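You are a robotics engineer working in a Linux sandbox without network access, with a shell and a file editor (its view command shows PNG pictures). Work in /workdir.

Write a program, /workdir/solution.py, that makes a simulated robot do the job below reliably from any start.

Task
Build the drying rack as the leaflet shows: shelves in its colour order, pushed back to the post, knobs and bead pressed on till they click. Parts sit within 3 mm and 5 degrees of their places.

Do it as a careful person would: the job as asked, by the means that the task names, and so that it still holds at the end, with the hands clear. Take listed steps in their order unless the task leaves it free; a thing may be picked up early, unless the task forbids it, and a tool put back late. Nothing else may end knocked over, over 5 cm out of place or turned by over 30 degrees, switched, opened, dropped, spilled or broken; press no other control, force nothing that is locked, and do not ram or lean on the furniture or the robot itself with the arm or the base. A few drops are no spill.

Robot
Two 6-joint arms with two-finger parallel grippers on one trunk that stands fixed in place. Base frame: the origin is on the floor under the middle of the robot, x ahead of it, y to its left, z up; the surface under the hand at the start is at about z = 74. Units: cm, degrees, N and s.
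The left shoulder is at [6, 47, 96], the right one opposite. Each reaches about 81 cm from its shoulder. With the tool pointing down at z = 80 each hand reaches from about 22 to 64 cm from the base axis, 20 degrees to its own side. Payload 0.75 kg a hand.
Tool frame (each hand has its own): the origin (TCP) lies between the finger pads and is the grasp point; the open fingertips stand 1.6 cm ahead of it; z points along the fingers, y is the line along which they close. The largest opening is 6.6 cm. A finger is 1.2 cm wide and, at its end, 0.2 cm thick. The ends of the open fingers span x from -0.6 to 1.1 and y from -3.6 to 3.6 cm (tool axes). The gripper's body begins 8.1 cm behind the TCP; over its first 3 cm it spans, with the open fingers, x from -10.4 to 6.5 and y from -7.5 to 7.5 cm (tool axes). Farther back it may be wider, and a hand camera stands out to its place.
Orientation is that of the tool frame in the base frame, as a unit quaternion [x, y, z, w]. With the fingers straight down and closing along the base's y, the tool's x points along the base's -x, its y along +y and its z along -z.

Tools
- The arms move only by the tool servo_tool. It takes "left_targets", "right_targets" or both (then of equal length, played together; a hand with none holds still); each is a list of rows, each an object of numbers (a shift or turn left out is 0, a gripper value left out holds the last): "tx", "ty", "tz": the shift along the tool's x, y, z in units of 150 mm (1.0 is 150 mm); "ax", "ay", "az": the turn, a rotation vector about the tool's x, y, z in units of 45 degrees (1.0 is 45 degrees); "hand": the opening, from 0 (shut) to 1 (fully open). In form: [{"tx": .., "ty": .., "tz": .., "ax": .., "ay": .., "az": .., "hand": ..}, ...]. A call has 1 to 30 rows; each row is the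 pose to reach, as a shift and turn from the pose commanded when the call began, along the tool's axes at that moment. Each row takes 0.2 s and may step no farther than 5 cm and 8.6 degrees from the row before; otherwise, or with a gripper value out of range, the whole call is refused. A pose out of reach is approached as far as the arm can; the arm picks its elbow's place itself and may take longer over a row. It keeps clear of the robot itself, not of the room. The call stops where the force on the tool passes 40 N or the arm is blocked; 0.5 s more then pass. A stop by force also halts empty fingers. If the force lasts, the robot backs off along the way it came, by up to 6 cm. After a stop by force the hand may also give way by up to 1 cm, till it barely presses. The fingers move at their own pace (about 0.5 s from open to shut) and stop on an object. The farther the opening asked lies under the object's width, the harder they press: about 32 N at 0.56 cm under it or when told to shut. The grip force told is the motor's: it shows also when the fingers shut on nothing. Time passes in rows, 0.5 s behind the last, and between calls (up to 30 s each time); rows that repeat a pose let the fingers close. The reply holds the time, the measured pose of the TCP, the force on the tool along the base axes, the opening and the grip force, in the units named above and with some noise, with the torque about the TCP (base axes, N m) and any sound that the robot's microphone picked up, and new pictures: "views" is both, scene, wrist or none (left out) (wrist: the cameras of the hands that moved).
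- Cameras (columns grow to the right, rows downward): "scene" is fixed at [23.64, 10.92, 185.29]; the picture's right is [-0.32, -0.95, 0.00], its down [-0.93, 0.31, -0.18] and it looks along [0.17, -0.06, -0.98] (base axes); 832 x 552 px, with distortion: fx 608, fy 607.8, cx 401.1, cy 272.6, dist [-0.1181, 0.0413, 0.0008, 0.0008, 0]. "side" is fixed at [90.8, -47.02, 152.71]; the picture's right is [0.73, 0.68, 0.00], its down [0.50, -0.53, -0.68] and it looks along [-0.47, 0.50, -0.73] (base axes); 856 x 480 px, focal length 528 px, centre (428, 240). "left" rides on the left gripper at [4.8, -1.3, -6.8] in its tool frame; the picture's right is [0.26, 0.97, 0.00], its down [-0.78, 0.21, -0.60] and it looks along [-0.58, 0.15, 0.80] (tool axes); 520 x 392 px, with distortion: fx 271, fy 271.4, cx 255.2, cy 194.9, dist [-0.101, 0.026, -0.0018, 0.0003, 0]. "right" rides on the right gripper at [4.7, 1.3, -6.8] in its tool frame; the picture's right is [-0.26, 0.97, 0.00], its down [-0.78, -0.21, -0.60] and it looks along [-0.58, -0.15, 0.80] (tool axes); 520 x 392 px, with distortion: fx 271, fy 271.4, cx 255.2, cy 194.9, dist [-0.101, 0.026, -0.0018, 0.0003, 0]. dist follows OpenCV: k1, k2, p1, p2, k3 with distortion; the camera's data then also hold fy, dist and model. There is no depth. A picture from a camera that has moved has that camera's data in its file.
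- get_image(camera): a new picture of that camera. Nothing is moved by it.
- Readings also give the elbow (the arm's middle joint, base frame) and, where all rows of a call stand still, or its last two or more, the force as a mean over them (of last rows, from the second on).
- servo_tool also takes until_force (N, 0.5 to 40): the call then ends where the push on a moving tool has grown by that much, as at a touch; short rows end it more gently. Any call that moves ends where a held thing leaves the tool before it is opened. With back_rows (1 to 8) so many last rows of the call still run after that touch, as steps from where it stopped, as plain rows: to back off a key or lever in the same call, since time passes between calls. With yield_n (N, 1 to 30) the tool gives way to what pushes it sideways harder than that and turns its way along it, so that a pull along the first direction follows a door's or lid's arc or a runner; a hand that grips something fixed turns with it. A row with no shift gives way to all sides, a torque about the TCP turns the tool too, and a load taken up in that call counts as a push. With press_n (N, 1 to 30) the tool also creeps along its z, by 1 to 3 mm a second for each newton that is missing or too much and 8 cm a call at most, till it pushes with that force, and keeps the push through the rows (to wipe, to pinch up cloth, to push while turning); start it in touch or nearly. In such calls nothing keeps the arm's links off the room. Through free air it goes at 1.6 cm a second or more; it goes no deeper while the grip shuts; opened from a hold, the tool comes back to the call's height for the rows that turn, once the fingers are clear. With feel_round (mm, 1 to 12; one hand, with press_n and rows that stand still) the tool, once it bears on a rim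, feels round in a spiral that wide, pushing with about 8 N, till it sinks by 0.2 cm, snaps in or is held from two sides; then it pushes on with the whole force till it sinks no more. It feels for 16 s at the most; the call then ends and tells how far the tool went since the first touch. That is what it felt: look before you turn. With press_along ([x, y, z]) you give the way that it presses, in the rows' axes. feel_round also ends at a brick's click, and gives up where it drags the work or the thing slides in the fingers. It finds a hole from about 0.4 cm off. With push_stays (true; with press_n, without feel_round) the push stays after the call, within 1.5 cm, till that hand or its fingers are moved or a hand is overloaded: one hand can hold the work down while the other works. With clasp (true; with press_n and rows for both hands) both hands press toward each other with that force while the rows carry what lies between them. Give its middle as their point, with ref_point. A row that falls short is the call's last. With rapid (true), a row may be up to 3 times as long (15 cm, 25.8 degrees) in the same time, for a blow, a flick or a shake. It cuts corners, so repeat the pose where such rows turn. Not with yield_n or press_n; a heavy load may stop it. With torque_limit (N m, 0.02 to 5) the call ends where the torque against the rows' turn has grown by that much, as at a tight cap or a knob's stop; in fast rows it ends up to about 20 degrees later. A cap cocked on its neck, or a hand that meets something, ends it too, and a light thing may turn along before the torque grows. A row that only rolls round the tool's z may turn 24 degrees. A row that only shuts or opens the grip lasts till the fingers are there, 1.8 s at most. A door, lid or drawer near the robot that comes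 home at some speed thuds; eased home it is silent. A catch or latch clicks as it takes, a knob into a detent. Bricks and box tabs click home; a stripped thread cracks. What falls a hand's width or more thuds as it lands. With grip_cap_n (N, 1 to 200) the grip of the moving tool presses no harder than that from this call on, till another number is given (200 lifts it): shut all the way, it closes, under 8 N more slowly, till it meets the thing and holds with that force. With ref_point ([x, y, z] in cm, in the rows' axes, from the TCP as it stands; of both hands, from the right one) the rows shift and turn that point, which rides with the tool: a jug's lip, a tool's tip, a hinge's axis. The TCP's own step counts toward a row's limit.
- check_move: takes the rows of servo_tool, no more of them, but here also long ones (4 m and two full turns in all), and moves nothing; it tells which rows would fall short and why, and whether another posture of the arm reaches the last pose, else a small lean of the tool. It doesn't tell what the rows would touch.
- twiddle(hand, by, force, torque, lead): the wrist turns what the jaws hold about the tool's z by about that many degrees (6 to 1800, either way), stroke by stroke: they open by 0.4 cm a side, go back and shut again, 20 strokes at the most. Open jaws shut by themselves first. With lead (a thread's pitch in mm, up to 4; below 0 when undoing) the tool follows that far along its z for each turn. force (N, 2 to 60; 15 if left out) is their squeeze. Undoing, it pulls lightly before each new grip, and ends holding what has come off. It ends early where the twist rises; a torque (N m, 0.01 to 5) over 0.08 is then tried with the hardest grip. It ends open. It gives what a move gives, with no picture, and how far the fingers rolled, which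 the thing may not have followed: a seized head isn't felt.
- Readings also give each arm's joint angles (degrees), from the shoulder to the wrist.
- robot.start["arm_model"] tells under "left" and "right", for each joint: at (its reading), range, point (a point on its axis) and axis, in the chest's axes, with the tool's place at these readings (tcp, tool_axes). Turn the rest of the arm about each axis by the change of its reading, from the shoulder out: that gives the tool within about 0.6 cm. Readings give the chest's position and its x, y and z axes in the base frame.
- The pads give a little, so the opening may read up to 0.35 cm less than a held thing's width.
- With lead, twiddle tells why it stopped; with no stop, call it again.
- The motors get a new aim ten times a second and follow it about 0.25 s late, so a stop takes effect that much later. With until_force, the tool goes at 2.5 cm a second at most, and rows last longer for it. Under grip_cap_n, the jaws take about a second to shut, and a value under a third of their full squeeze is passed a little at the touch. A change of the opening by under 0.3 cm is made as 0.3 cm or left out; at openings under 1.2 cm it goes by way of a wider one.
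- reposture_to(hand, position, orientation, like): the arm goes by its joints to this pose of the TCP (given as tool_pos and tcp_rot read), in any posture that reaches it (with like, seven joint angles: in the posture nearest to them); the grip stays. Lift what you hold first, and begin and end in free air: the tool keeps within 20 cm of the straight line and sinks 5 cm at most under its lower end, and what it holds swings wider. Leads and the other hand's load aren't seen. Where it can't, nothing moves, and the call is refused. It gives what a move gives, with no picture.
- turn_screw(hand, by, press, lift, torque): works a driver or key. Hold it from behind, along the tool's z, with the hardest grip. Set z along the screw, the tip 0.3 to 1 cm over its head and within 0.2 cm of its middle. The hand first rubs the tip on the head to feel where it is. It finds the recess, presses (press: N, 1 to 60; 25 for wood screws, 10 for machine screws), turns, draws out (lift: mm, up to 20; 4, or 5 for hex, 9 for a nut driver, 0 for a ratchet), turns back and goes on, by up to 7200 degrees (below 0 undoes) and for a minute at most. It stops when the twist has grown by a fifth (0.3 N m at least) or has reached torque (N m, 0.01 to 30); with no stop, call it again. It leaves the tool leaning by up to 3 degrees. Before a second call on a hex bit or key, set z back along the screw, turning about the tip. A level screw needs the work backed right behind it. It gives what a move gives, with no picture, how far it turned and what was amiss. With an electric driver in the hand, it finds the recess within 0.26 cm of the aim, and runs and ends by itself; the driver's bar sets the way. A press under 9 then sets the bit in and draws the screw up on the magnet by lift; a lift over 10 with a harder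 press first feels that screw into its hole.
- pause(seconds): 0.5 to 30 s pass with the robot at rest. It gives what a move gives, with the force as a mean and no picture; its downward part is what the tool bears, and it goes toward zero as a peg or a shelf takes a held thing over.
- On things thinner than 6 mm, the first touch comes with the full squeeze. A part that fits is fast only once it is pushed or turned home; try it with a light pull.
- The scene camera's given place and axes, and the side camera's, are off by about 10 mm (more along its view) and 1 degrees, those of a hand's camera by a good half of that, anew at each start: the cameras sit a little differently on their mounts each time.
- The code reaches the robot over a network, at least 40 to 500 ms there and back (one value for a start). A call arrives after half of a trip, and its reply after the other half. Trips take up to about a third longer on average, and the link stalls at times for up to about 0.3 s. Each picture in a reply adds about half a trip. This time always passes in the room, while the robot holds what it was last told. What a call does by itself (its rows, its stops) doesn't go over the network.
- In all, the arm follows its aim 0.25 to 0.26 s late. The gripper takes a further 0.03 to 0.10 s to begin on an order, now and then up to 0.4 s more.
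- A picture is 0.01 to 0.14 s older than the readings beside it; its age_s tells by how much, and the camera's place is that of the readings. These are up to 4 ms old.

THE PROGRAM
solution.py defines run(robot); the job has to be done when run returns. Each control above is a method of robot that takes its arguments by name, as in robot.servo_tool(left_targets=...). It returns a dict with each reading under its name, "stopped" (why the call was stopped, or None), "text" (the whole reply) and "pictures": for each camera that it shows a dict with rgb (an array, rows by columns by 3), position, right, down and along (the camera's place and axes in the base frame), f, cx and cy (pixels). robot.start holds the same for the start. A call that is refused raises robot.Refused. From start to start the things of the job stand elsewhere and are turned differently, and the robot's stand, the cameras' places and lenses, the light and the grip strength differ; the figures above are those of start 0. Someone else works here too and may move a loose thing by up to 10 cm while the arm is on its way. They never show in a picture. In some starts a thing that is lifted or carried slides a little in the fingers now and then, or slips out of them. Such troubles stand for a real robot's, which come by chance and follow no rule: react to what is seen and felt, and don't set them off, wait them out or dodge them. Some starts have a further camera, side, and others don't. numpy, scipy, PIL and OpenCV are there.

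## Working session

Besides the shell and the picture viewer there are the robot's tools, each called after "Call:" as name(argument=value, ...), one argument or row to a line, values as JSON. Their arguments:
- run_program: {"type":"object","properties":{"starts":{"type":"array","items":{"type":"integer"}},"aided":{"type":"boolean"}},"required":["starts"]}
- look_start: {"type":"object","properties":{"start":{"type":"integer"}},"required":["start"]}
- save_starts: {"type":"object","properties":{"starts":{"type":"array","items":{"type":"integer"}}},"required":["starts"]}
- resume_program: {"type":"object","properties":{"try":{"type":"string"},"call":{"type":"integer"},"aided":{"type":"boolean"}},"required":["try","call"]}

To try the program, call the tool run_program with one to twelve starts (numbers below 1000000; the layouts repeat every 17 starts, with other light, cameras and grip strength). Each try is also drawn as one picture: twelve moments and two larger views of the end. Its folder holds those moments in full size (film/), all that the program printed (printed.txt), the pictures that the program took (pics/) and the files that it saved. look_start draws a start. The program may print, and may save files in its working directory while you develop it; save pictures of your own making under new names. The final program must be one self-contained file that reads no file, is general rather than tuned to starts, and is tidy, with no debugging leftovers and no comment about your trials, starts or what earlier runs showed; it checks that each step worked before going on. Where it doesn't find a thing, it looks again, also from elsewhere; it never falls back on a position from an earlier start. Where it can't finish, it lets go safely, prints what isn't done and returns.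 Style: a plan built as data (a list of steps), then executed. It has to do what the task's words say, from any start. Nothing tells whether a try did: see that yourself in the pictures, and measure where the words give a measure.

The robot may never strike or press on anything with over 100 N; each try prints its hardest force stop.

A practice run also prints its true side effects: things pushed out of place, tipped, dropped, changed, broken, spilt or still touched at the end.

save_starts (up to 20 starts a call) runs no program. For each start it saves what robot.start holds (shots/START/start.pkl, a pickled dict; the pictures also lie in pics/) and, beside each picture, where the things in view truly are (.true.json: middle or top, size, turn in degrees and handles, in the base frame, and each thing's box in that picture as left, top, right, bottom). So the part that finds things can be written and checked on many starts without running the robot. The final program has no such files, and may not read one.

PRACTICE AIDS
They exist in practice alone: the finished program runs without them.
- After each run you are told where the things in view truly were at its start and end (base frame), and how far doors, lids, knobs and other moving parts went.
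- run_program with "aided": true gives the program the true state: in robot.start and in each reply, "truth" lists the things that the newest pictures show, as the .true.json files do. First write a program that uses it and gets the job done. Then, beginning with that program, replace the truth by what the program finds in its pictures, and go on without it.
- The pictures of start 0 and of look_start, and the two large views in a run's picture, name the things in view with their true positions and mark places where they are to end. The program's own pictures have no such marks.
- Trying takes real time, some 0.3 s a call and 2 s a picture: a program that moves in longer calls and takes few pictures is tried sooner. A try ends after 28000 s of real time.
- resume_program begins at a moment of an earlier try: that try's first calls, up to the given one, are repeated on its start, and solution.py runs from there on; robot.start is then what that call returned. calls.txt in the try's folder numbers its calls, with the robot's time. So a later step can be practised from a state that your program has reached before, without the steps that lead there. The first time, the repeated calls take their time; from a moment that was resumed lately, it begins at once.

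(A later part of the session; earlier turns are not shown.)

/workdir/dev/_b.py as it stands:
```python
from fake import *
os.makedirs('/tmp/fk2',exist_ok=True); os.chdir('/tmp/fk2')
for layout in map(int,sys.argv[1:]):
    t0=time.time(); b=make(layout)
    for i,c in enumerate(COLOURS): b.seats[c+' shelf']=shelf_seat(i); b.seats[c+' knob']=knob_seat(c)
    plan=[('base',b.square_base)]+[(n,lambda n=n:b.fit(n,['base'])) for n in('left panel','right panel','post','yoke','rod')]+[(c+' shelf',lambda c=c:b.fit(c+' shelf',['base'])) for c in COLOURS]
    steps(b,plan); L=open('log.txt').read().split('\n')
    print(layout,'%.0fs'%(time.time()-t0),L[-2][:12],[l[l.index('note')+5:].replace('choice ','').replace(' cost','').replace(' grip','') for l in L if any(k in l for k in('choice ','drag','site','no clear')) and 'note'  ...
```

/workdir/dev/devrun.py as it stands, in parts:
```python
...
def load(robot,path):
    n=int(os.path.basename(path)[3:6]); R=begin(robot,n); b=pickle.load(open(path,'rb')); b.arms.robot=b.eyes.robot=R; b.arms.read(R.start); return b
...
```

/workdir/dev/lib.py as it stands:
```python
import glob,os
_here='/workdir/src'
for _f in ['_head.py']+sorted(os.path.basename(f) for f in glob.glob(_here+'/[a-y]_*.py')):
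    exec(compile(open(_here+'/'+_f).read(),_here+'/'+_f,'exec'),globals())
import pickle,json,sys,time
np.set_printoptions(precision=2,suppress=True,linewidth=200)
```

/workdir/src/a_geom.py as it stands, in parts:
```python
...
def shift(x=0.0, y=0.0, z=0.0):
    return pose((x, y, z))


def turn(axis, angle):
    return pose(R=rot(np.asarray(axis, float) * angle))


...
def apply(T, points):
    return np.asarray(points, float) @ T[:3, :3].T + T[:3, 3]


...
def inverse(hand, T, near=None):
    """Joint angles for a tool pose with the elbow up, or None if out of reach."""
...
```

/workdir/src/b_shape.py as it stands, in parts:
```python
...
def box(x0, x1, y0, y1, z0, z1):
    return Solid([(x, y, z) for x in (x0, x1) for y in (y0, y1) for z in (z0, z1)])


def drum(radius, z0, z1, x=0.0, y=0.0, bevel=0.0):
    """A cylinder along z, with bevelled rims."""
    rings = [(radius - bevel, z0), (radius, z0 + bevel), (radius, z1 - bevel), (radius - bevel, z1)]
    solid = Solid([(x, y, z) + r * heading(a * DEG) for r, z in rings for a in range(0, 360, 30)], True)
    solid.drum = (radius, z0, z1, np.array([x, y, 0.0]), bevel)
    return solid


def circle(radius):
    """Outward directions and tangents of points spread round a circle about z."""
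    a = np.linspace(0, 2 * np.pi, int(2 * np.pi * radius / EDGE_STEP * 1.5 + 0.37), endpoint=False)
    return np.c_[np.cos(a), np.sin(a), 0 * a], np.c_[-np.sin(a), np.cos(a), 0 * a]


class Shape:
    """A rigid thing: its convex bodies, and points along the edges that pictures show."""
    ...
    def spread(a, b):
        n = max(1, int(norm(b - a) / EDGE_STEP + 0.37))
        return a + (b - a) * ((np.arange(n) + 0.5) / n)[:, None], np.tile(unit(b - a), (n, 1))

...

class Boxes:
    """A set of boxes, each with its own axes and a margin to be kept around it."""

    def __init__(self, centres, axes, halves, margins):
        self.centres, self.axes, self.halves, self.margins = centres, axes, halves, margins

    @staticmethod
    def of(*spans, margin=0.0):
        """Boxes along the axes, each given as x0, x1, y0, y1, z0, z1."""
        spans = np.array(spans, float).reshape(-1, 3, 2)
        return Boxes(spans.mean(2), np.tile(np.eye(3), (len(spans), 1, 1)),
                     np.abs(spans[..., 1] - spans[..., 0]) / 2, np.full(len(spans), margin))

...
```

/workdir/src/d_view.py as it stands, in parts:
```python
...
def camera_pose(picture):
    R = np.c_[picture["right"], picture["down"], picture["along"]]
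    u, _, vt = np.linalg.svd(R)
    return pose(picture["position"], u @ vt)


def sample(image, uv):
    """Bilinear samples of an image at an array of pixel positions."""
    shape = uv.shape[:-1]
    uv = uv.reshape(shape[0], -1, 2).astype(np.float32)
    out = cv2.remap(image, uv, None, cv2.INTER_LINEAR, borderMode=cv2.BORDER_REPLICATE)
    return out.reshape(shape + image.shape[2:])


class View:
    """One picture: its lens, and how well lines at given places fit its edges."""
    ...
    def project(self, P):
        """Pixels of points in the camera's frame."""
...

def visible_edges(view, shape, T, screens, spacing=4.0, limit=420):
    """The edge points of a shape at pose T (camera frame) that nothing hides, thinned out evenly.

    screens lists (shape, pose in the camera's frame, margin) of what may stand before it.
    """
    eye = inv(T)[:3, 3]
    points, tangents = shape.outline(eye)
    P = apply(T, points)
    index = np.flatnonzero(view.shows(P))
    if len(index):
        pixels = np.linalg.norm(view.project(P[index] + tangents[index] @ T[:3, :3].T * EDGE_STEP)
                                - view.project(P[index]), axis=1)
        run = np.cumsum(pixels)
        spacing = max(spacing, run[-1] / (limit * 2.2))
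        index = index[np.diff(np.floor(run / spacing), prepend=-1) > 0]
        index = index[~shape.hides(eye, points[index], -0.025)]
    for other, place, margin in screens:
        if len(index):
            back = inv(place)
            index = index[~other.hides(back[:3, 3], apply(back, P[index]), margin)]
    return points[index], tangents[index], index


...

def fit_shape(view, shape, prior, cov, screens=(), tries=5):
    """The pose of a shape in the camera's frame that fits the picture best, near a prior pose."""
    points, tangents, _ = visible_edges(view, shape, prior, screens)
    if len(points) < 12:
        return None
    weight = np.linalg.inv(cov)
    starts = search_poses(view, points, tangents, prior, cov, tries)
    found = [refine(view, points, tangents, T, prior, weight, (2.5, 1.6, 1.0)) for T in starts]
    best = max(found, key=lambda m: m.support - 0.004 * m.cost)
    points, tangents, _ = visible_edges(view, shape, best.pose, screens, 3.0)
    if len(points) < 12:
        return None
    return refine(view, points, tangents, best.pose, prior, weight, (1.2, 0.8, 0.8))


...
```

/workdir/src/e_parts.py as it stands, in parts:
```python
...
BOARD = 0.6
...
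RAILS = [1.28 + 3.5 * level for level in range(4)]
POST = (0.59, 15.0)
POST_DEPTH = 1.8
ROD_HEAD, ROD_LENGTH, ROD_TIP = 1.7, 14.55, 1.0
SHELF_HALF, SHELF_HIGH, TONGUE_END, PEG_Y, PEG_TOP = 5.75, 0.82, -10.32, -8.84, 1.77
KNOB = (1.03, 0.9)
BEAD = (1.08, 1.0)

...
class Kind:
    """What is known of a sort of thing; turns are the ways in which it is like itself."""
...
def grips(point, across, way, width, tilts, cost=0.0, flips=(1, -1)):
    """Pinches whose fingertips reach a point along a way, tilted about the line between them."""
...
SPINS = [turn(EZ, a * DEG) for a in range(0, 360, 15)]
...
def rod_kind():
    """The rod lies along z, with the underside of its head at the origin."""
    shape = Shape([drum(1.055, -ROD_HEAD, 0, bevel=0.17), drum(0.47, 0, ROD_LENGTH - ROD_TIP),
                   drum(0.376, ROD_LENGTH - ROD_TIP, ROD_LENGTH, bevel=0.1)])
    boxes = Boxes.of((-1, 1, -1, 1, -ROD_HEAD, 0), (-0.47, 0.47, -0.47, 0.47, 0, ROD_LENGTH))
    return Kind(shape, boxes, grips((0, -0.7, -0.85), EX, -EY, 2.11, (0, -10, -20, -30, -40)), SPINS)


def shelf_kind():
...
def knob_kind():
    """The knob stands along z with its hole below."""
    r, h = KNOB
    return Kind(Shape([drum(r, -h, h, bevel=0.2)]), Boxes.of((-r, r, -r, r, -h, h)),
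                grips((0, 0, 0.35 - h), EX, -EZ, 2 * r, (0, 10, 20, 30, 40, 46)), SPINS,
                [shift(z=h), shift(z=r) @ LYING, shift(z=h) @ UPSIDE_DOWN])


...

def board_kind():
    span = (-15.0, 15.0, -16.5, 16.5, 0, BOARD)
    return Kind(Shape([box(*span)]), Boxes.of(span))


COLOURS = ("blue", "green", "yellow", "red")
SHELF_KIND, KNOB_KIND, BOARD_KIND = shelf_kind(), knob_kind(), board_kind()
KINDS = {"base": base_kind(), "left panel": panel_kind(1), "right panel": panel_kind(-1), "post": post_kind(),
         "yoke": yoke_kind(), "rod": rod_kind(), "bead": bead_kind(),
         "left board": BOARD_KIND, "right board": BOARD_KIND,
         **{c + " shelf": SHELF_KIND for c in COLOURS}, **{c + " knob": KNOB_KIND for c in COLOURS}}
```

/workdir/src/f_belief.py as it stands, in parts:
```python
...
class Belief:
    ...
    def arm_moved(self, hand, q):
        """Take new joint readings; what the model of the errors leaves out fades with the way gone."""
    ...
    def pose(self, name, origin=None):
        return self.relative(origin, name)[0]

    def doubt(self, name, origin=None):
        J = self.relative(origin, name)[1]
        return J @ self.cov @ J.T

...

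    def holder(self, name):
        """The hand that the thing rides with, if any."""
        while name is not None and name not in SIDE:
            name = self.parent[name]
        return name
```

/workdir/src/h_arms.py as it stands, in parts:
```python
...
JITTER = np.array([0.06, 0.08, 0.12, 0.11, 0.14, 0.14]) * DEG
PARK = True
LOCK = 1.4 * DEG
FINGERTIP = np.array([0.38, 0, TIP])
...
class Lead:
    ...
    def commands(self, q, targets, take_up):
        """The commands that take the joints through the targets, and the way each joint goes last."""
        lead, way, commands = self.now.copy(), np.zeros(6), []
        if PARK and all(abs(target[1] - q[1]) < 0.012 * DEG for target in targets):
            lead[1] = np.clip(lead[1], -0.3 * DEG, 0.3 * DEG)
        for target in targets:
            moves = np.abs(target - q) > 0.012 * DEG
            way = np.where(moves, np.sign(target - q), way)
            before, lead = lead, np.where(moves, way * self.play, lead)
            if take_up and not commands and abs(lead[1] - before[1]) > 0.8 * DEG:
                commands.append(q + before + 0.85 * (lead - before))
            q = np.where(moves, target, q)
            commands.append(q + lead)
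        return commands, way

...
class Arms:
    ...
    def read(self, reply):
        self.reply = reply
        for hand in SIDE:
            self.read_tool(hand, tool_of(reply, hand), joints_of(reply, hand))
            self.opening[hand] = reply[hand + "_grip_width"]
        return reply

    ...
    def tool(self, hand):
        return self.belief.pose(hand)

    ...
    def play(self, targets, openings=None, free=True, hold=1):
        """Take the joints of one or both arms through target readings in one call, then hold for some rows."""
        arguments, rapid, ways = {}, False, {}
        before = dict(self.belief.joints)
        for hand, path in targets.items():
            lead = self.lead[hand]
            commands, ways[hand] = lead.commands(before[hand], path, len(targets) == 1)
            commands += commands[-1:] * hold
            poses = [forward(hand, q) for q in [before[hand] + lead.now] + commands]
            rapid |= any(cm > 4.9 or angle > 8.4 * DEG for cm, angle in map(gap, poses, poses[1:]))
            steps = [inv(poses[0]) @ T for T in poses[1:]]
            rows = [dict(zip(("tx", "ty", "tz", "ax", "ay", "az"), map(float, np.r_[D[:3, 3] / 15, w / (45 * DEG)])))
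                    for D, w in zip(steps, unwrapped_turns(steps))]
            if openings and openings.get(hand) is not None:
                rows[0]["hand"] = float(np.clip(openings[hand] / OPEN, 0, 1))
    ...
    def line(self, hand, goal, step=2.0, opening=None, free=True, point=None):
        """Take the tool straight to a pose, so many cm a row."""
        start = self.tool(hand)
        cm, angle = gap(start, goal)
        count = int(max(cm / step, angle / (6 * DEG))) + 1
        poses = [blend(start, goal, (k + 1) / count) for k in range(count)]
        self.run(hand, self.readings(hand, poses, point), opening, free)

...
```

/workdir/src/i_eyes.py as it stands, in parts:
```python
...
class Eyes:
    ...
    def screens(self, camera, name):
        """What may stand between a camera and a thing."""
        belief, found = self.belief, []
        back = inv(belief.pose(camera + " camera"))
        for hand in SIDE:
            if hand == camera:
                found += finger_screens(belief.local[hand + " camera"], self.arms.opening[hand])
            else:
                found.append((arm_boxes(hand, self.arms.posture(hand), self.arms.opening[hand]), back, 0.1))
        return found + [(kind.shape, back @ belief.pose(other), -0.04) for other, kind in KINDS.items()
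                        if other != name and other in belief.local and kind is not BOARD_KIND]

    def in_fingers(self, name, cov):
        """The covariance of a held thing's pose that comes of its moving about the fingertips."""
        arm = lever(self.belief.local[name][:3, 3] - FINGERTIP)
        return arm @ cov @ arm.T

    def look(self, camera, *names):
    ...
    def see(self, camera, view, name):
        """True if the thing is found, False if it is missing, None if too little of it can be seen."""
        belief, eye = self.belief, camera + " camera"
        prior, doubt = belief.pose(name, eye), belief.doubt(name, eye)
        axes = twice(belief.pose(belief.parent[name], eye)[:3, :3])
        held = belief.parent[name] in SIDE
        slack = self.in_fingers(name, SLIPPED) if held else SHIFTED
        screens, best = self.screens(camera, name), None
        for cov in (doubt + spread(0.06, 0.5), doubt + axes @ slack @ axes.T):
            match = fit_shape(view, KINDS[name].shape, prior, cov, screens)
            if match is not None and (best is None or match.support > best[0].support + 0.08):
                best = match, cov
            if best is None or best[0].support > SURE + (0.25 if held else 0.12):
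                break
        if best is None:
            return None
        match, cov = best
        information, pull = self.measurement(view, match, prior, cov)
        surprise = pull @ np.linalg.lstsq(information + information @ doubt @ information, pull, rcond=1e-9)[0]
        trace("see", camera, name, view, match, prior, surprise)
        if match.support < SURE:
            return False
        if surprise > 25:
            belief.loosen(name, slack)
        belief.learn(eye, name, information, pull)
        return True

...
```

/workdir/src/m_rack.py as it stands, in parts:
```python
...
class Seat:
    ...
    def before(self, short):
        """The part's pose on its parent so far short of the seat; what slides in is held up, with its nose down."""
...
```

```bash
cd /workdir; cat > dev/t24.py <<'E'
from devrun import *
from PIL import Image
def pic(path):
    p=json.load(open(path[:-4]+'.json')); p['rgb']=np.array(Image.open(path).convert('RGB')); return p
def draw(view,m,sc=5,pad=12):
    uv=view.project(m.points); x0,y0=np.maximum(uv.min(0).astype(int)-pad,0); x1,y1=uv.max(0).astype(int)+pad
    im=cv2.resize(view.rgb[y0:y1,x0:x1,::-1],None,fx=sc,fy=sc,interpolation=cv2.INTER_CUBIC)
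    for u,v in (uv-[x0,y0]+0.5)*sc-0.5: cv2.circle(im,(int(round(u)),int(round(v))),1,(0,255,0),-1)
    return im
def row(ims):
    h=max(i.shape[0] for i in ims); return np.hstack([np.pad(i,((0,h-i.shape[0]),(0,4),(0,0))) for i in ims])
if __name__=='__main__':
  b=pickle.load(open('runs/010_start0/ck_152_rod.pkl','rb'))
  p=pic('runs/010_start0/pics/186_left.png'); v=View(p); to_tool=b.eyes.to_tool['left']
  T=camera_pose(p)@to_tool; q=inverse('left',T); b.belief.arm_moved('left',q)
  prior=b.belief.pose('rod','left camera'); cov=b.belief.doubt('rod','left camera')+spread(0.1,1); C=b.belief.pose('left camera'); ims=[]
  for r in (1.055,1.08,1.1):
   for L in (1.7,1.8):
    for bev in (0.1,0.15,0.2,0.25):
     for rr in (0.47,0.49):
      S=Shape([drum(r,-L,0,bevel=bev),drum(rr,0,13.7),drum(0.376,13.7,14.7,bevel=0.1)])
      m=fit_shape(v,S,prior,cov); W=C@m.pose
      print(r,L,bev,rr,'%.3f'%m.support,W[:3,3],W[:3,2]/DEG)
      if (r,L,rr)==(1.08,1.7,0.49): ims.append(draw(v,m,4))
  cv2.imwrite('v/m.png',row(ims))
E
python dev/t24.py | sort -k5 -r | head -14
```

```text
1.055 1.7 0.25 0.49 0.843 [57.11 34.3  76.46] [ -0.19 -57.29   0.66]
1.08 1.7 0.2 0.49 0.838 [57.1  34.31 76.32] [ -0.23 -57.29   1.04]
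1.08 1.7 0.25 0.49 0.834 [57.1  34.31 76.36] [ -0.17 -57.29   0.81]
1.055 1.7 0.2 0.49 0.833 [57.11 34.3  76.42] [ -0.17 -57.29   0.97]
1.1 1.7 0.2 0.49 0.828 [57.09 34.32 76.25] [ -0.24 -57.28   1.19]
1.08 1.7 0.15 0.49 0.825 [57.09 34.31 76.28] [ -0.21 -57.29   0.92]
1.1 1.7 0.25 0.49 0.811 [57.09 34.32 76.3 ] [ -0.13 -57.29   1.  ]
1.055 1.7 0.15 0.49 0.806 [57.1  34.29 76.38] [ -0.18 -57.29   0.82]
1.08 1.7 0.1 0.49 0.802 [57.09 34.31 76.24] [ -0.28 -57.29   0.57]
1.1 1.7 0.1 0.49 0.801 [57.09 34.32 76.16] [ -0.28 -57.29   0.7 ]
1.1 1.7 0.15 0.49 0.799 [57.09 34.32 76.19] [ -0.21 -57.28   1.13]
1.055 1.7 0.1 0.49 0.792 [57.1  34.3  76.33] [ -0.25 -57.29   0.5 ]
1.1 1.8 0.25 0.49 0.776 [57.08 34.3  76.08] [ -0.25 -57.29   0.87]
1.08 1.8 0.25 0.49 0.774 [57.08 34.29 76.15] [ -0.27 -57.29   0.77]
```

View /workdir/v/m.png

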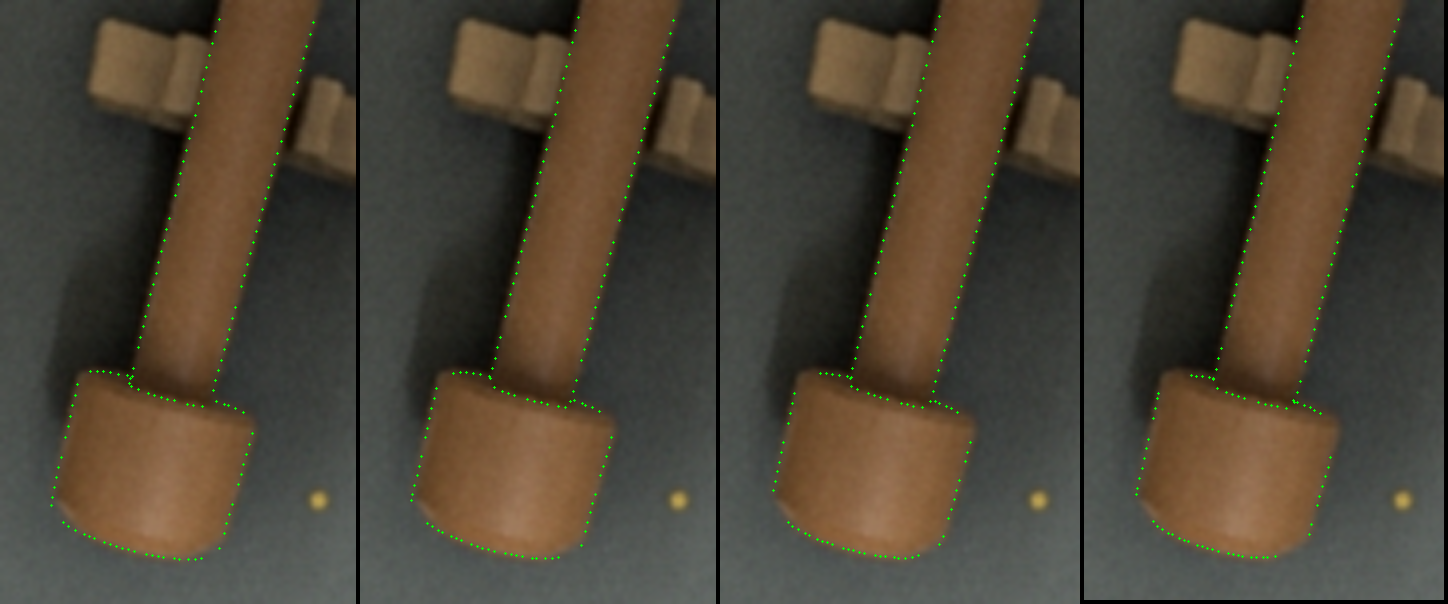

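```bash
cd /workdir; python - <<'E'
p='/workdir/src/e_parts.py'; s=open(p).read()
s=s.replace('drum(1.055, -ROD_HEAD, 0, bevel=0.17), drum(0.47, 0, ROD_LENGTH - ROD_TIP)','drum(1.095, -ROD_HEAD, 0, bevel=0.2), drum(0.495, 0, ROD_LENGTH - ROD_TIP)')
s=s.replace('1.7, 14.55, 1.0','1.7, 14.7, 1.0').replace('POST = (0.59,','POST = (0.595,').replace('KNOB = (1.03','KNOB = (1.05').replace('BEAD = (1.08','BEAD = (1.1')
open(p,'w').write(s)
import cv2,numpy as np
a=cv2.imread('runs/010_start0/pics/201_right.png'); b=cv2.imread('runs/010_start0/pics/213_right.png')
cv2.imwrite('v/m.png',np.hstack([cv2.resize(x,None,fx=1.6,fy=1.6,interpolation=cv2.INTER_CUBIC) for x in (a,b)]))
E
```

```text
(no output)
```

View /workdir/v/m.png

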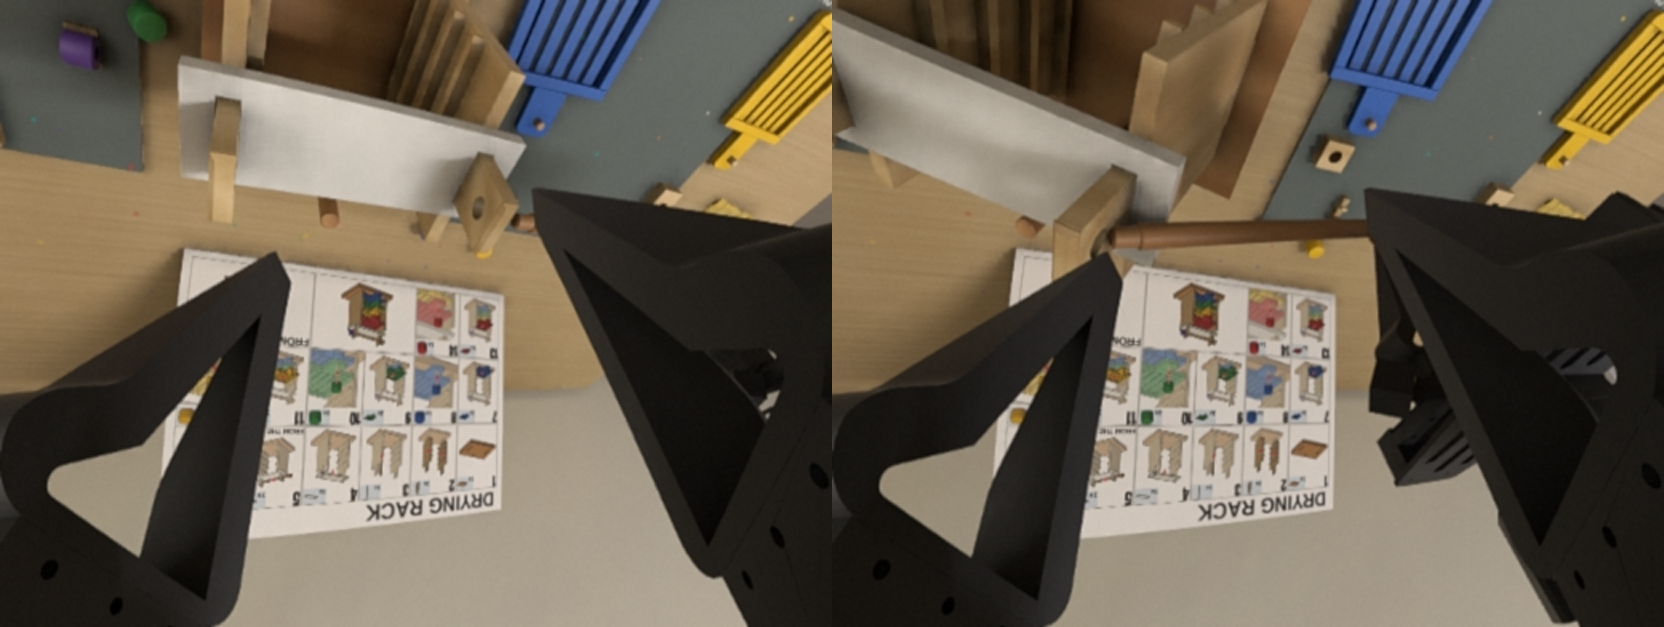

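```bash
cd /workdir; ls runs/010_start0/film runs/010_start0; cat > dev/t25.py <<'E'
from t24 import *
b=pickle.load(open('runs/010_start0/ck_152_rod.pkl','rb'))
def top(path,board,z,x0,x1,y0,y1,sc=30):
    p=pic(path); v=View(p); h=path.split('_')[-1][:-4]
    if h in SIDE: b.belief.arm_moved(h,inverse(h,camera_pose(p)@b.eyes.to_tool[h]))
    T=b.belief.pose(board,h+' camera'); X,Y=np.meshgrid(np.arange(x0,x1,1/sc),np.arange(y1,y0,-1/sc))
    im=sample(v.rgb,v.project(apply(T,np.dstack([X,Y,0*X+z]))))[...,::-1].copy()
    for x in range(x0,x1): cv2.line(im,((x-x0)*sc,0),((x-x0)*sc,8 if x%5 else 9999),(0,255,0),1); cv2.putText(im,str(x),((x-x0)*sc,20),0,0.35,(0,255,255))
    for y in range(y0,y1): cv2.line(im,(0,(y1-y)*sc),(8 if y%5 else 9999,(y1-y)*sc),(0,255,0),1); cv2.putText(im,str(y),(10,(y1-y)*sc),0,0.35,(0,255,255))
    return im
A=top('runs/010_start0/pics/186_left.png','left board',2.2,-16,16,3,18)
B=top('runs/010_start0/pics/168_right.png','right board',1.6,-16,16,3,18)
cv2.imwrite('v/m.png',np.vstack([A,B]))
E
python dev/t25.py; ls runs/010_start0/pics/*.png | xargs -n1 basename | tr '\n' ' '
```

```text
runs/010_start0:
calls.pkl
calls.txt
ck_000_survey.pkl
ck_009_base.pkl
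ck_021_left_panel.pkl
ck_060_right_panel.pkl
ck_105_post.pkl
ck_128_yoke.pkl
ck_152_rod.pkl
film
film.png
log.txt
ov
pics
printed.txt
solution.py

runs/010_start0/film:
00_0s.png
01_14s.png
02_45s.png
03_63s.png
04_89s.png
05_107s.png
06_137s.png
07_162s.png
08_209s.png
09_249s.png
10_310s.png
11_358s.png
000_left.png 000_right.png 000_scene.png 000_side.png 004_scene.png 006_left.png 010_right.png 014_left.png 027_left.png 030_left.png 038_left.png 044_left.png 045_right.png 056_left.png 057_right.png 060_left.png 061_right.png 076_right.png 078_right.png 087_right.png 092_right.png 093_left.png 102_right.png 103_left.png 105_right.png 106_left.png 116_right.png 118_left.png 129_left.png 132_left.png 140_left.png 146_left.png 147_right.png 156_right.png 158_right.png 168_right.png 173_right.png 174_left.png 183_left.png 186_left.png 195_left.png 200_left.png 201_right.png 203_left.png 204_right.png 212_left.png 213_right.png 215_left.png 216_right.png 218_left.png 219_right.png 230_left.png 231_right.png 241_left.png 242_right.png 
```

View /workdir/v/m.png

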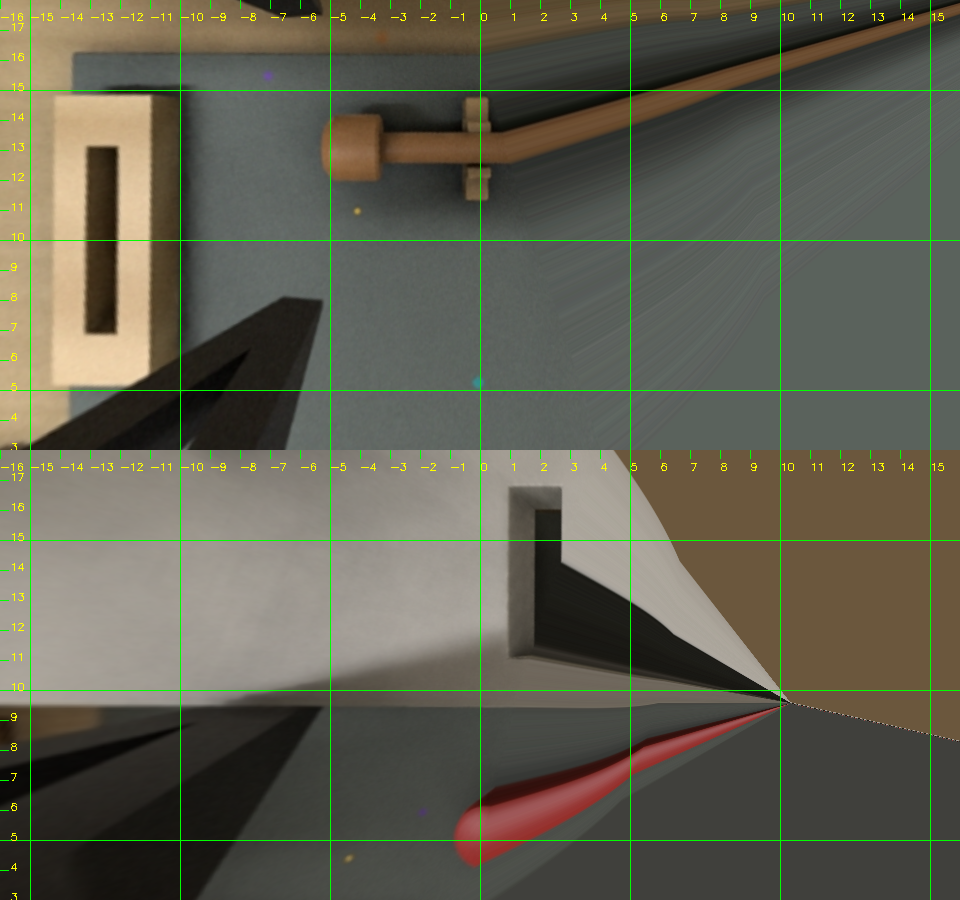

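```bash
cd /workdir; cat > dev/t25.py <<'E'
from t24 import *
b=pickle.load(open('runs/010_start0/ck_152_rod.pkl','rb'))
def top(path,board,z,x0,x1,y0,y1,sc=30,img=None):
    p=pic(path); h=path.split('_')[-1][:-4]
    if img: p['rgb']=np.array(Image.open(img).convert('RGB')); print(p['rgb'].shape)
    v=View(p)
    if h in SIDE: b.belief.arm_moved(h,inverse(h,camera_pose(p)@b.eyes.to_tool[h]))
    T=b.belief.pose(board,h+' camera'); X,Y=np.meshgrid(np.arange(x0,x1,1/sc),np.arange(y1,y0,-1/sc))
    im=sample(v.rgb,v.project(apply(T,np.dstack([X,Y,0*X+z]))))[...,::-1].copy()
    for x in range(x0,x1): cv2.line(im,((x-x0)*sc,0),((x-x0)*sc,8 if x%5 else 9999),(0,255,0),1); cv2.putText(im,str(x),((x-x0)*sc,20),0,0.35,(0,255,255))
    for y in range(y0,y1): cv2.line(im,(0,(y1-y)*sc),(8 if y%5 else 9999,(y1-y)*sc),(0,255,0),1); cv2.putText(im,str(y),(10,(y1-y)*sc),0,0.35,(0,255,255))
    return im
S='runs/010_start0/pics/004_scene.png'
A=top(S,'left board',1.7,-16,16,3,18,25,'runs/010_start0/film/10_310s.png')
B=top(S,'right board',1.6,-16,16,3,18,25,'runs/010_start0/film/10_310s.png')
C=top('runs/010_start0/pics/201_right.png','right board',1.0,-16,16,3,18,25)
D=top(S,'left board',1.7,-16,16,3,18,25)
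cv2.imwrite('v/m.png',np.vstack([np.hstack([A,B]),np.hstack([D,C])]))
E
python dev/t25.py
```

```text
(400, 640, 3)
(400, 640, 3)
```

View /workdir/v/m.png

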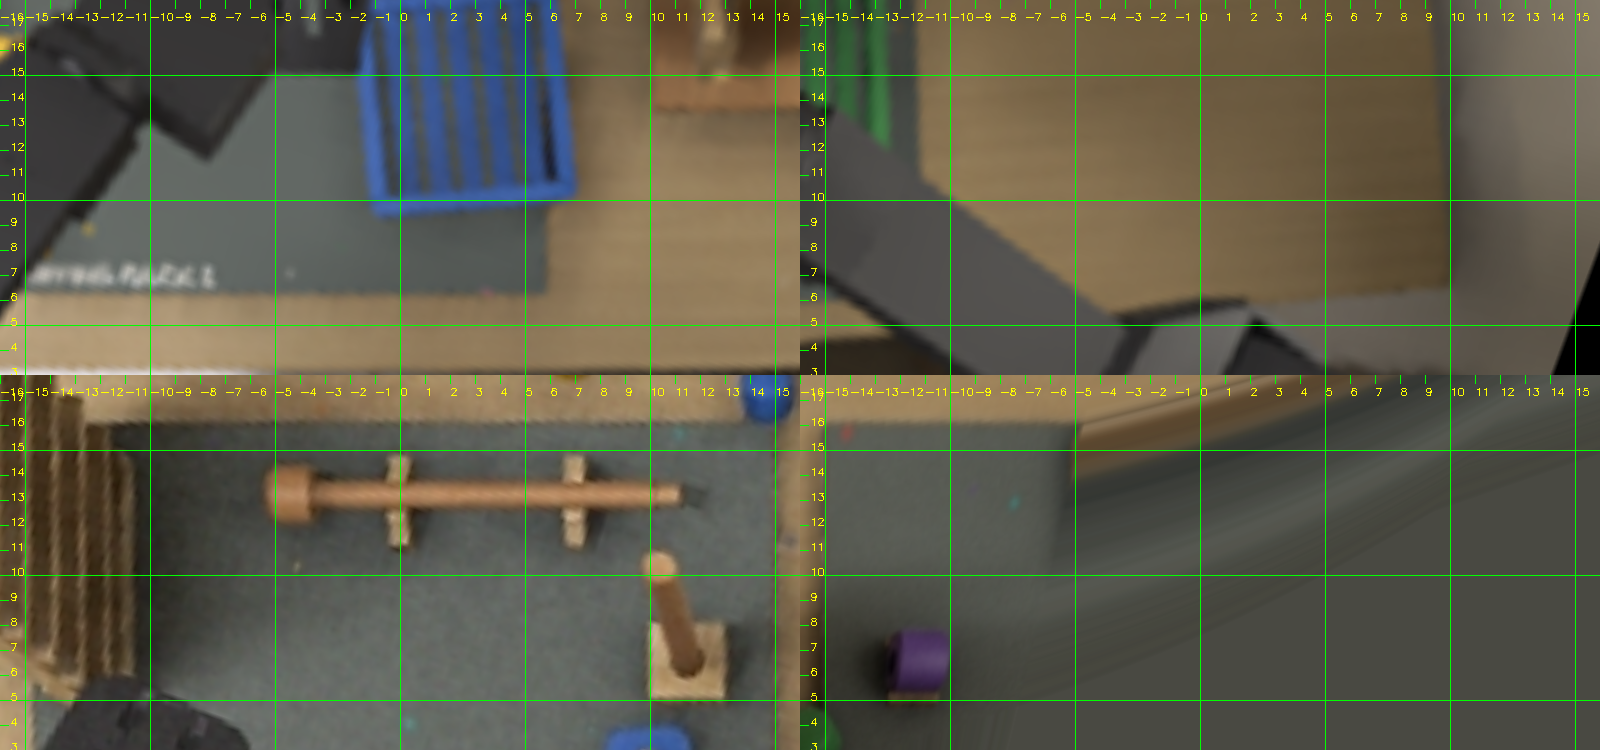

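```bash
cd /workdir; cp -r src src_bak1; python - <<'E'
def sub(p,*pairs):
    p='/workdir/src/'+p; s=open(p).read()
    for a,b in pairs:
        assert a in s,(p,a); s=s.replace(a,b)
    open(p,'w').write(s)
def between(p,a,b,new):
    p='/workdir/src/'+p; s=open(p).read(); i=s.index(a); j=s.index(b,i) if b else len(s)
    open(p,'w').write(s[:i]+new+s[j:])
sub('b_shape.py',('class Boxes:','''class Group:
    """Shapes that are joined, each with its pose."""

    def __init__(self, members):
        self.members = members

    def outline(self, eye):
        found = [(T, *shape.outline(apply(inv(T), eye))) for shape, T in self.members]
        return (np.concatenate([apply(T, points) for T, points, _ in found]),
                np.concatenate([tangents @ T[:3, :3].T for T, _, tangents in found]))

    def hides(self, eye, points, margin):
        return np.any([shape.hides(apply(inv(T), eye), apply(inv(T), points), margin)
                       for shape, T in self.members], axis=0)


class Boxes:'''))
sub('d_view.py',('spacing=4.0, limit=420','spacing=4.0, limit=600'))
sub('h_arms.py',('PARK = True\n',''),('if PARK and all(','if all('),
 ('lead, way, commands = self.now.copy(), np.zeros(6), []','lead, way, commands = np.clip(self.now, -1.4 * self.play, 1.4 * self.play), np.zeros(6), []'),
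 ('''            if take_up and not commands and abs(lead[1] - before[1]) > 0.8 * DEG:''','''            if take_up and abs(lead[1] - before[1]) > 0.8 * DEG:'''),
 ('lead.commands(before[hand], path, len(targets) == 1)','lead.commands(before[hand], path, len(targets) == 1 and len(path) < 14)'))
sub('f_belief.py',('''    def holder(self, name):
        """The hand that the thing rides with, if any."""
        while name is not None and name not in SIDE:
            name = self.parent[name]
        return name
''','''    def rides(self, name, other):
        """Whether the frame is the other one or rides with it."""
        return name == other or (name in self.parent and self.rides(self.parent[name], other))

    def holder(self, name):
        """The hand that the thing rides with, if any."""
        return next((hand for hand in SIDE if self.rides(name, hand)), None)
'''))
sub('e_parts.py',
 ('''grips((0, -0.7, -0.85), EX, -EY, 2.11, (0, -10, -20, -30, -40)), SPINS)''','''grips((0, -0.7, -0.85), EX, -EY, 2.11, range(-40, 11, 10), flips=(1,)), SPINS,
                [shift(z=1.1) @ turn(EX, 92.5 * DEG)])'''),
 ('''    return Kind(Shape([drum(r, -h, h, bevel=0.2)]), Boxes.of((-r, r, -r, r, -h, h)),
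                grips((0, 0, 0.35 - h), EX, -EZ, 2 * r, (0, 10, 20, 30, 40, 46)), SPINS,
''','''    pinches = (grips((0, 0, 0.4 - h), EX, -EZ, 2 * r, (0, 10, 20, 30, 40, 48))
               + grips((0, 0, h - 0.4), EX, EZ, 2 * r, (40, 50)))
    return Kind(Shape([drum(r, -h, h, bevel=0.2)]), Boxes.of((-r, r, -r, r, -h, h)), pinches, SPINS,
'''))
between('e_parts.py','def board_kind','COLOURS = ','''def board_kind(side):
    """A board that the kit is laid out on, with the holders of its parts."""
    span, x = (-15.0, 15.0, -16.5, 16.5, 0, BOARD), -12.5 * side
    holders = [(x - 1.6, x + 1.6, 5.2, 14.8, 0, 2.2)] + {
        1: [(10, 13, 5, 8, 0, 2.0), (-0.5, 0.5, 11.3, 14.9, 0, 2.0), (6.5, 7.5, 11.3, 14.9, 0, 2.0)],
        -1: [(-5.2, -4.2, 10.4, 15.2, 0, 1.5), (0.2, 1.2, 10.4, 15.2, 0, 1.5), (-12.4, -10.6, 4.8, 7.4, 0, 0.95)]}[side]
    return Kind(Shape([box(*span)]), Boxes.of(span, *holders))


''')
sub('e_parts.py',('SHELF_KIND, KNOB_KIND, BOARD_KIND = shelf_kind(), knob_kind(), board_kind()','BOARDS = ("left board", "right board")\nSHELF_KIND, KNOB_KIND = shelf_kind(), knob_kind()'),
 ('"left board": BOARD_KIND, "right board": BOARD_KIND','"left board": board_kind(1), "right board": board_kind(-1)'))
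sub('i_eyes.py',('''for other, kind in KINDS.items()
                        if other != name and other in belief.local and kind is not BOARD_KIND]
''','''for other, kind in KINDS.items()
                        if other in belief.local and not belief.rides(other, name) and other not in BOARDS]

    def shape(self, name):
        """The thing's shape, with all that is joined to it."""
        return Group([(kind.shape, self.belief.pose(other, name)) for other, kind in KINDS.items()
                      if self.belief.rides(other, name)])
'''),('screens, best = self.screens(camera, name), None','shape, screens, best = self.shape(name), self.screens(camera, name), None'),
 ('fit_shape(view, KINDS[name].shape, prior','fit_shape(view, shape, prior'))
E
python - <<'E'
import sys; sys.path.insert(0,'/workdir/dev')
from lib import *
for n in ('rod','bead'):
  for g in KINDS[n].grips: print(n,g.tool[:3,0],g.tool[:3,2],g.tool[:3,3],round(g.cost,2))
E
```

```text
rod [ 0.   -0.64 -0.77] [ 0.   -0.77  0.64] [ 0.    1.08 -1.59] 0.79
rod [ 0.   -0.5  -0.87] [ 0.   -0.87  0.5 ] [ 0.    1.12 -1.32] 0.44
rod [ 0.   -0.34 -0.94] [ 0.   -0.94  0.34] [ 0.    1.1  -1.04] 0.2
rod [ 0.   -0.17 -0.98] [ 0.   -0.98  0.17] [ 0.    1.03 -0.75] 0.05
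rod [ 0.  0. -1.] [ 0. -1.  0.] [ 0.    0.9  -0.47] 0.0
rod [ 0.    0.17 -0.98] [ 0.   -0.98 -0.17] [ 0.    0.89 -0.2 ] 0.05
bead [ 0.  0. -1.] [ 0. -1.  0.] [0.   1.18 0.48] 0.0
bead [0. 0. 1.] [ 0. -1.  0.] [ 0.    1.18 -0.28] 0.0
bead [ 0.    0.17 -0.98] [ 0.   -0.98 -0.17] [0.   1.17 0.75] 0.05
bead [ 0.   -0.17  0.98] [ 0.   -0.98 -0.17] [0.   1.31 0.  ] 0.05
bead [ 0.    0.34 -0.94] [ 0.   -0.94 -0.34] [0.   1.12 1.  ] 0.2
bead [ 0.   -0.34  0.94] [ 0.   -0.94 -0.34] [0.   1.38 0.29] 0.2
bead [ 0.    0.5  -0.87] [ 0.   -0.87 -0.5 ] [0.   1.02 1.23] 0.44
bead [ 0.   -0.5   0.87] [ 0.   -0.87 -0.5 ] [0.   1.4  0.57] 0.44
bead [ 0.    0.64 -0.77] [ 0.   -0.77 -0.64] [0.   0.88 1.42] 0.79
bead [ 0.   -0.64  0.77] [ 0.   -0.77 -0.64] [0.   1.36 0.84] 0.79
```

```bash
cd /workdir; grep -n "BOARD_KIND\|PARK\|class Group\|def rides" src/*.py dev/devrun.py dev/fake.py dev/t13.py; cat dev/fake.py dev/t13.py dev/fk.sh
```

```text
src/b_shape.py:135:class Group:
src/f_belief.py:134:    def rides(self, name, other):
src/k_hands.py:108:        blocks = Boxes.join([self.boxes(n) for n in self.things() if KINDS[n] is not BOARD_KIND
"""A kinematic stand-in for the robot, to try the planning."""
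import devrun
from devrun import *
class Fake:
    class Refused(Exception): pass
    def __init__(s,layout):
        s.start=pickle.load(open(f'/workdir/shots/{layout}/start.pkl','rb')); s.t=0; s.b=None
        s.q={h:inverse(h,tool_of(s.start,h),joints_of(s.start,h)) for h in SIDE}; s.cmd={h:forward(h,s.q[h]) for h in SIDE}; s.w={h:6.6 for h in SIDE}; s.width=None
    def reply(s):
        r={'time':s.t,'stopped':None,'pictures':{}}
        for h in SIDE:
            T=forward(h,s.q[h]); a=s.q[h]/DEG; g=-SIDE[h]
            r.update({h+'_tool_pos':T[:3,3],h+'_tcp_rot':Rotation.from_matrix(T[:3,:3]).as_quat(),h+'_joint angles':[g*a[0],a[1],0,a[2],g*a[3],a[4],g*a[5]],h+'_grip_width':s.w[h],h+'_gripper_force':0,h+'_contact_force':[0,0,0]})
        return r
    def servo_tool(s,rapid=False,**kw):
        for h in SIDE:
            rows=kw.get(h+'_targets')
            if not rows: continue
            assert len(rows)<=30; C=s.cmd[h]; last=C
            for r in rows:
                T=C@pose(np.array([r.get(k,0) for k in('tx','ty','tz')])*15,rot(np.array([r.get(k,0) for k in('ax','ay','az')])*45*DEG))
                cm,an=gap(last,T); assert cm<(15 if rapid else 5) and an<(25.8 if rapid else 8.6)*DEG,(cm,an/DEG); last=T
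                qc=inverse(h,T,s.q[h])
                if qc is None: log('FAKE out of reach',h); continue
                s.q[h]=np.clip(s.q[h],qc-PLAY,qc+PLAY)
                if 'hand' in r: s.w[h]=r['hand']*6.6 if r['hand']>0 else s.width
            s.cmd[h]=last; n=len(rows)
        s.t+=0.2*n+0.75; return s.reply()
    def get_image(s,camera): s.t+=0.4; return s.reply()
def make(layout):
    F=Fake(layout); R=begin(F); lib.find_mount=lambda h,s:(CAMERA_MOUNT[h],1)
    b=Builder(R); init_from_truth(b,layout)
    def look(cam,*names): R.get_image(camera=cam); return set(names)
    b.eyes.look=look; take=b.take
    def t(name,choice): F.width=choice.grip.width; return take(name,choice)
    b.take=t; devrun.save=lambda *a:None
    return b
from fake import *
os.makedirs('/tmp/fk',exist_ok=True); os.chdir('/tmp/fk')
for layout in map(int,sys.argv[1:]):
    t0=time.time(); b=make(layout)
    for i,c in enumerate(COLOURS): b.seats[c+' shelf']=shelf_seat(i); b.seats[c+' knob']=knob_seat(c)
    plan=[('base',b.square_base)]+[(n,lambda n=n:b.fit(n,['base'])) for n in('left panel','right panel','post','yoke','rod')]+[(c+' shelf',lambda c=c:b.fit(c+' shelf',['base'])) for c in COLOURS]
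    steps(b,plan); L=open('log.txt').read().split('\n')
    print(layout,'%.0fs'%(time.time()-t0),L[-2][:12],[l[l.index('note')+5:].replace('choice ','').replace(' cost','').replace(' grip','') for l in L if any(k in l for k in('choice ','drag','site','no clear')) and 'note' in l],[l for l in L if 'FAKE' in l][:1])
cd /workdir/dev; S=${1:-t13}; sed 's#/tmp/fk#/tmp/fk2#g' $S.py > /workdir/dev/_b.py; python $S.py 0 1 2 3 4 5 6 7 8 > /tmp/a.txt 2>&1 & python _b.py 9 10 11 12 13 14 15 16 > /tmp/b.txt 2>&1; wait; cat /tmp/a.txt /tmp/b.txt | sed "s/'//g; s/ shelf//g; s/ panel//g; s/left/L/g; s/right/R/g"
```

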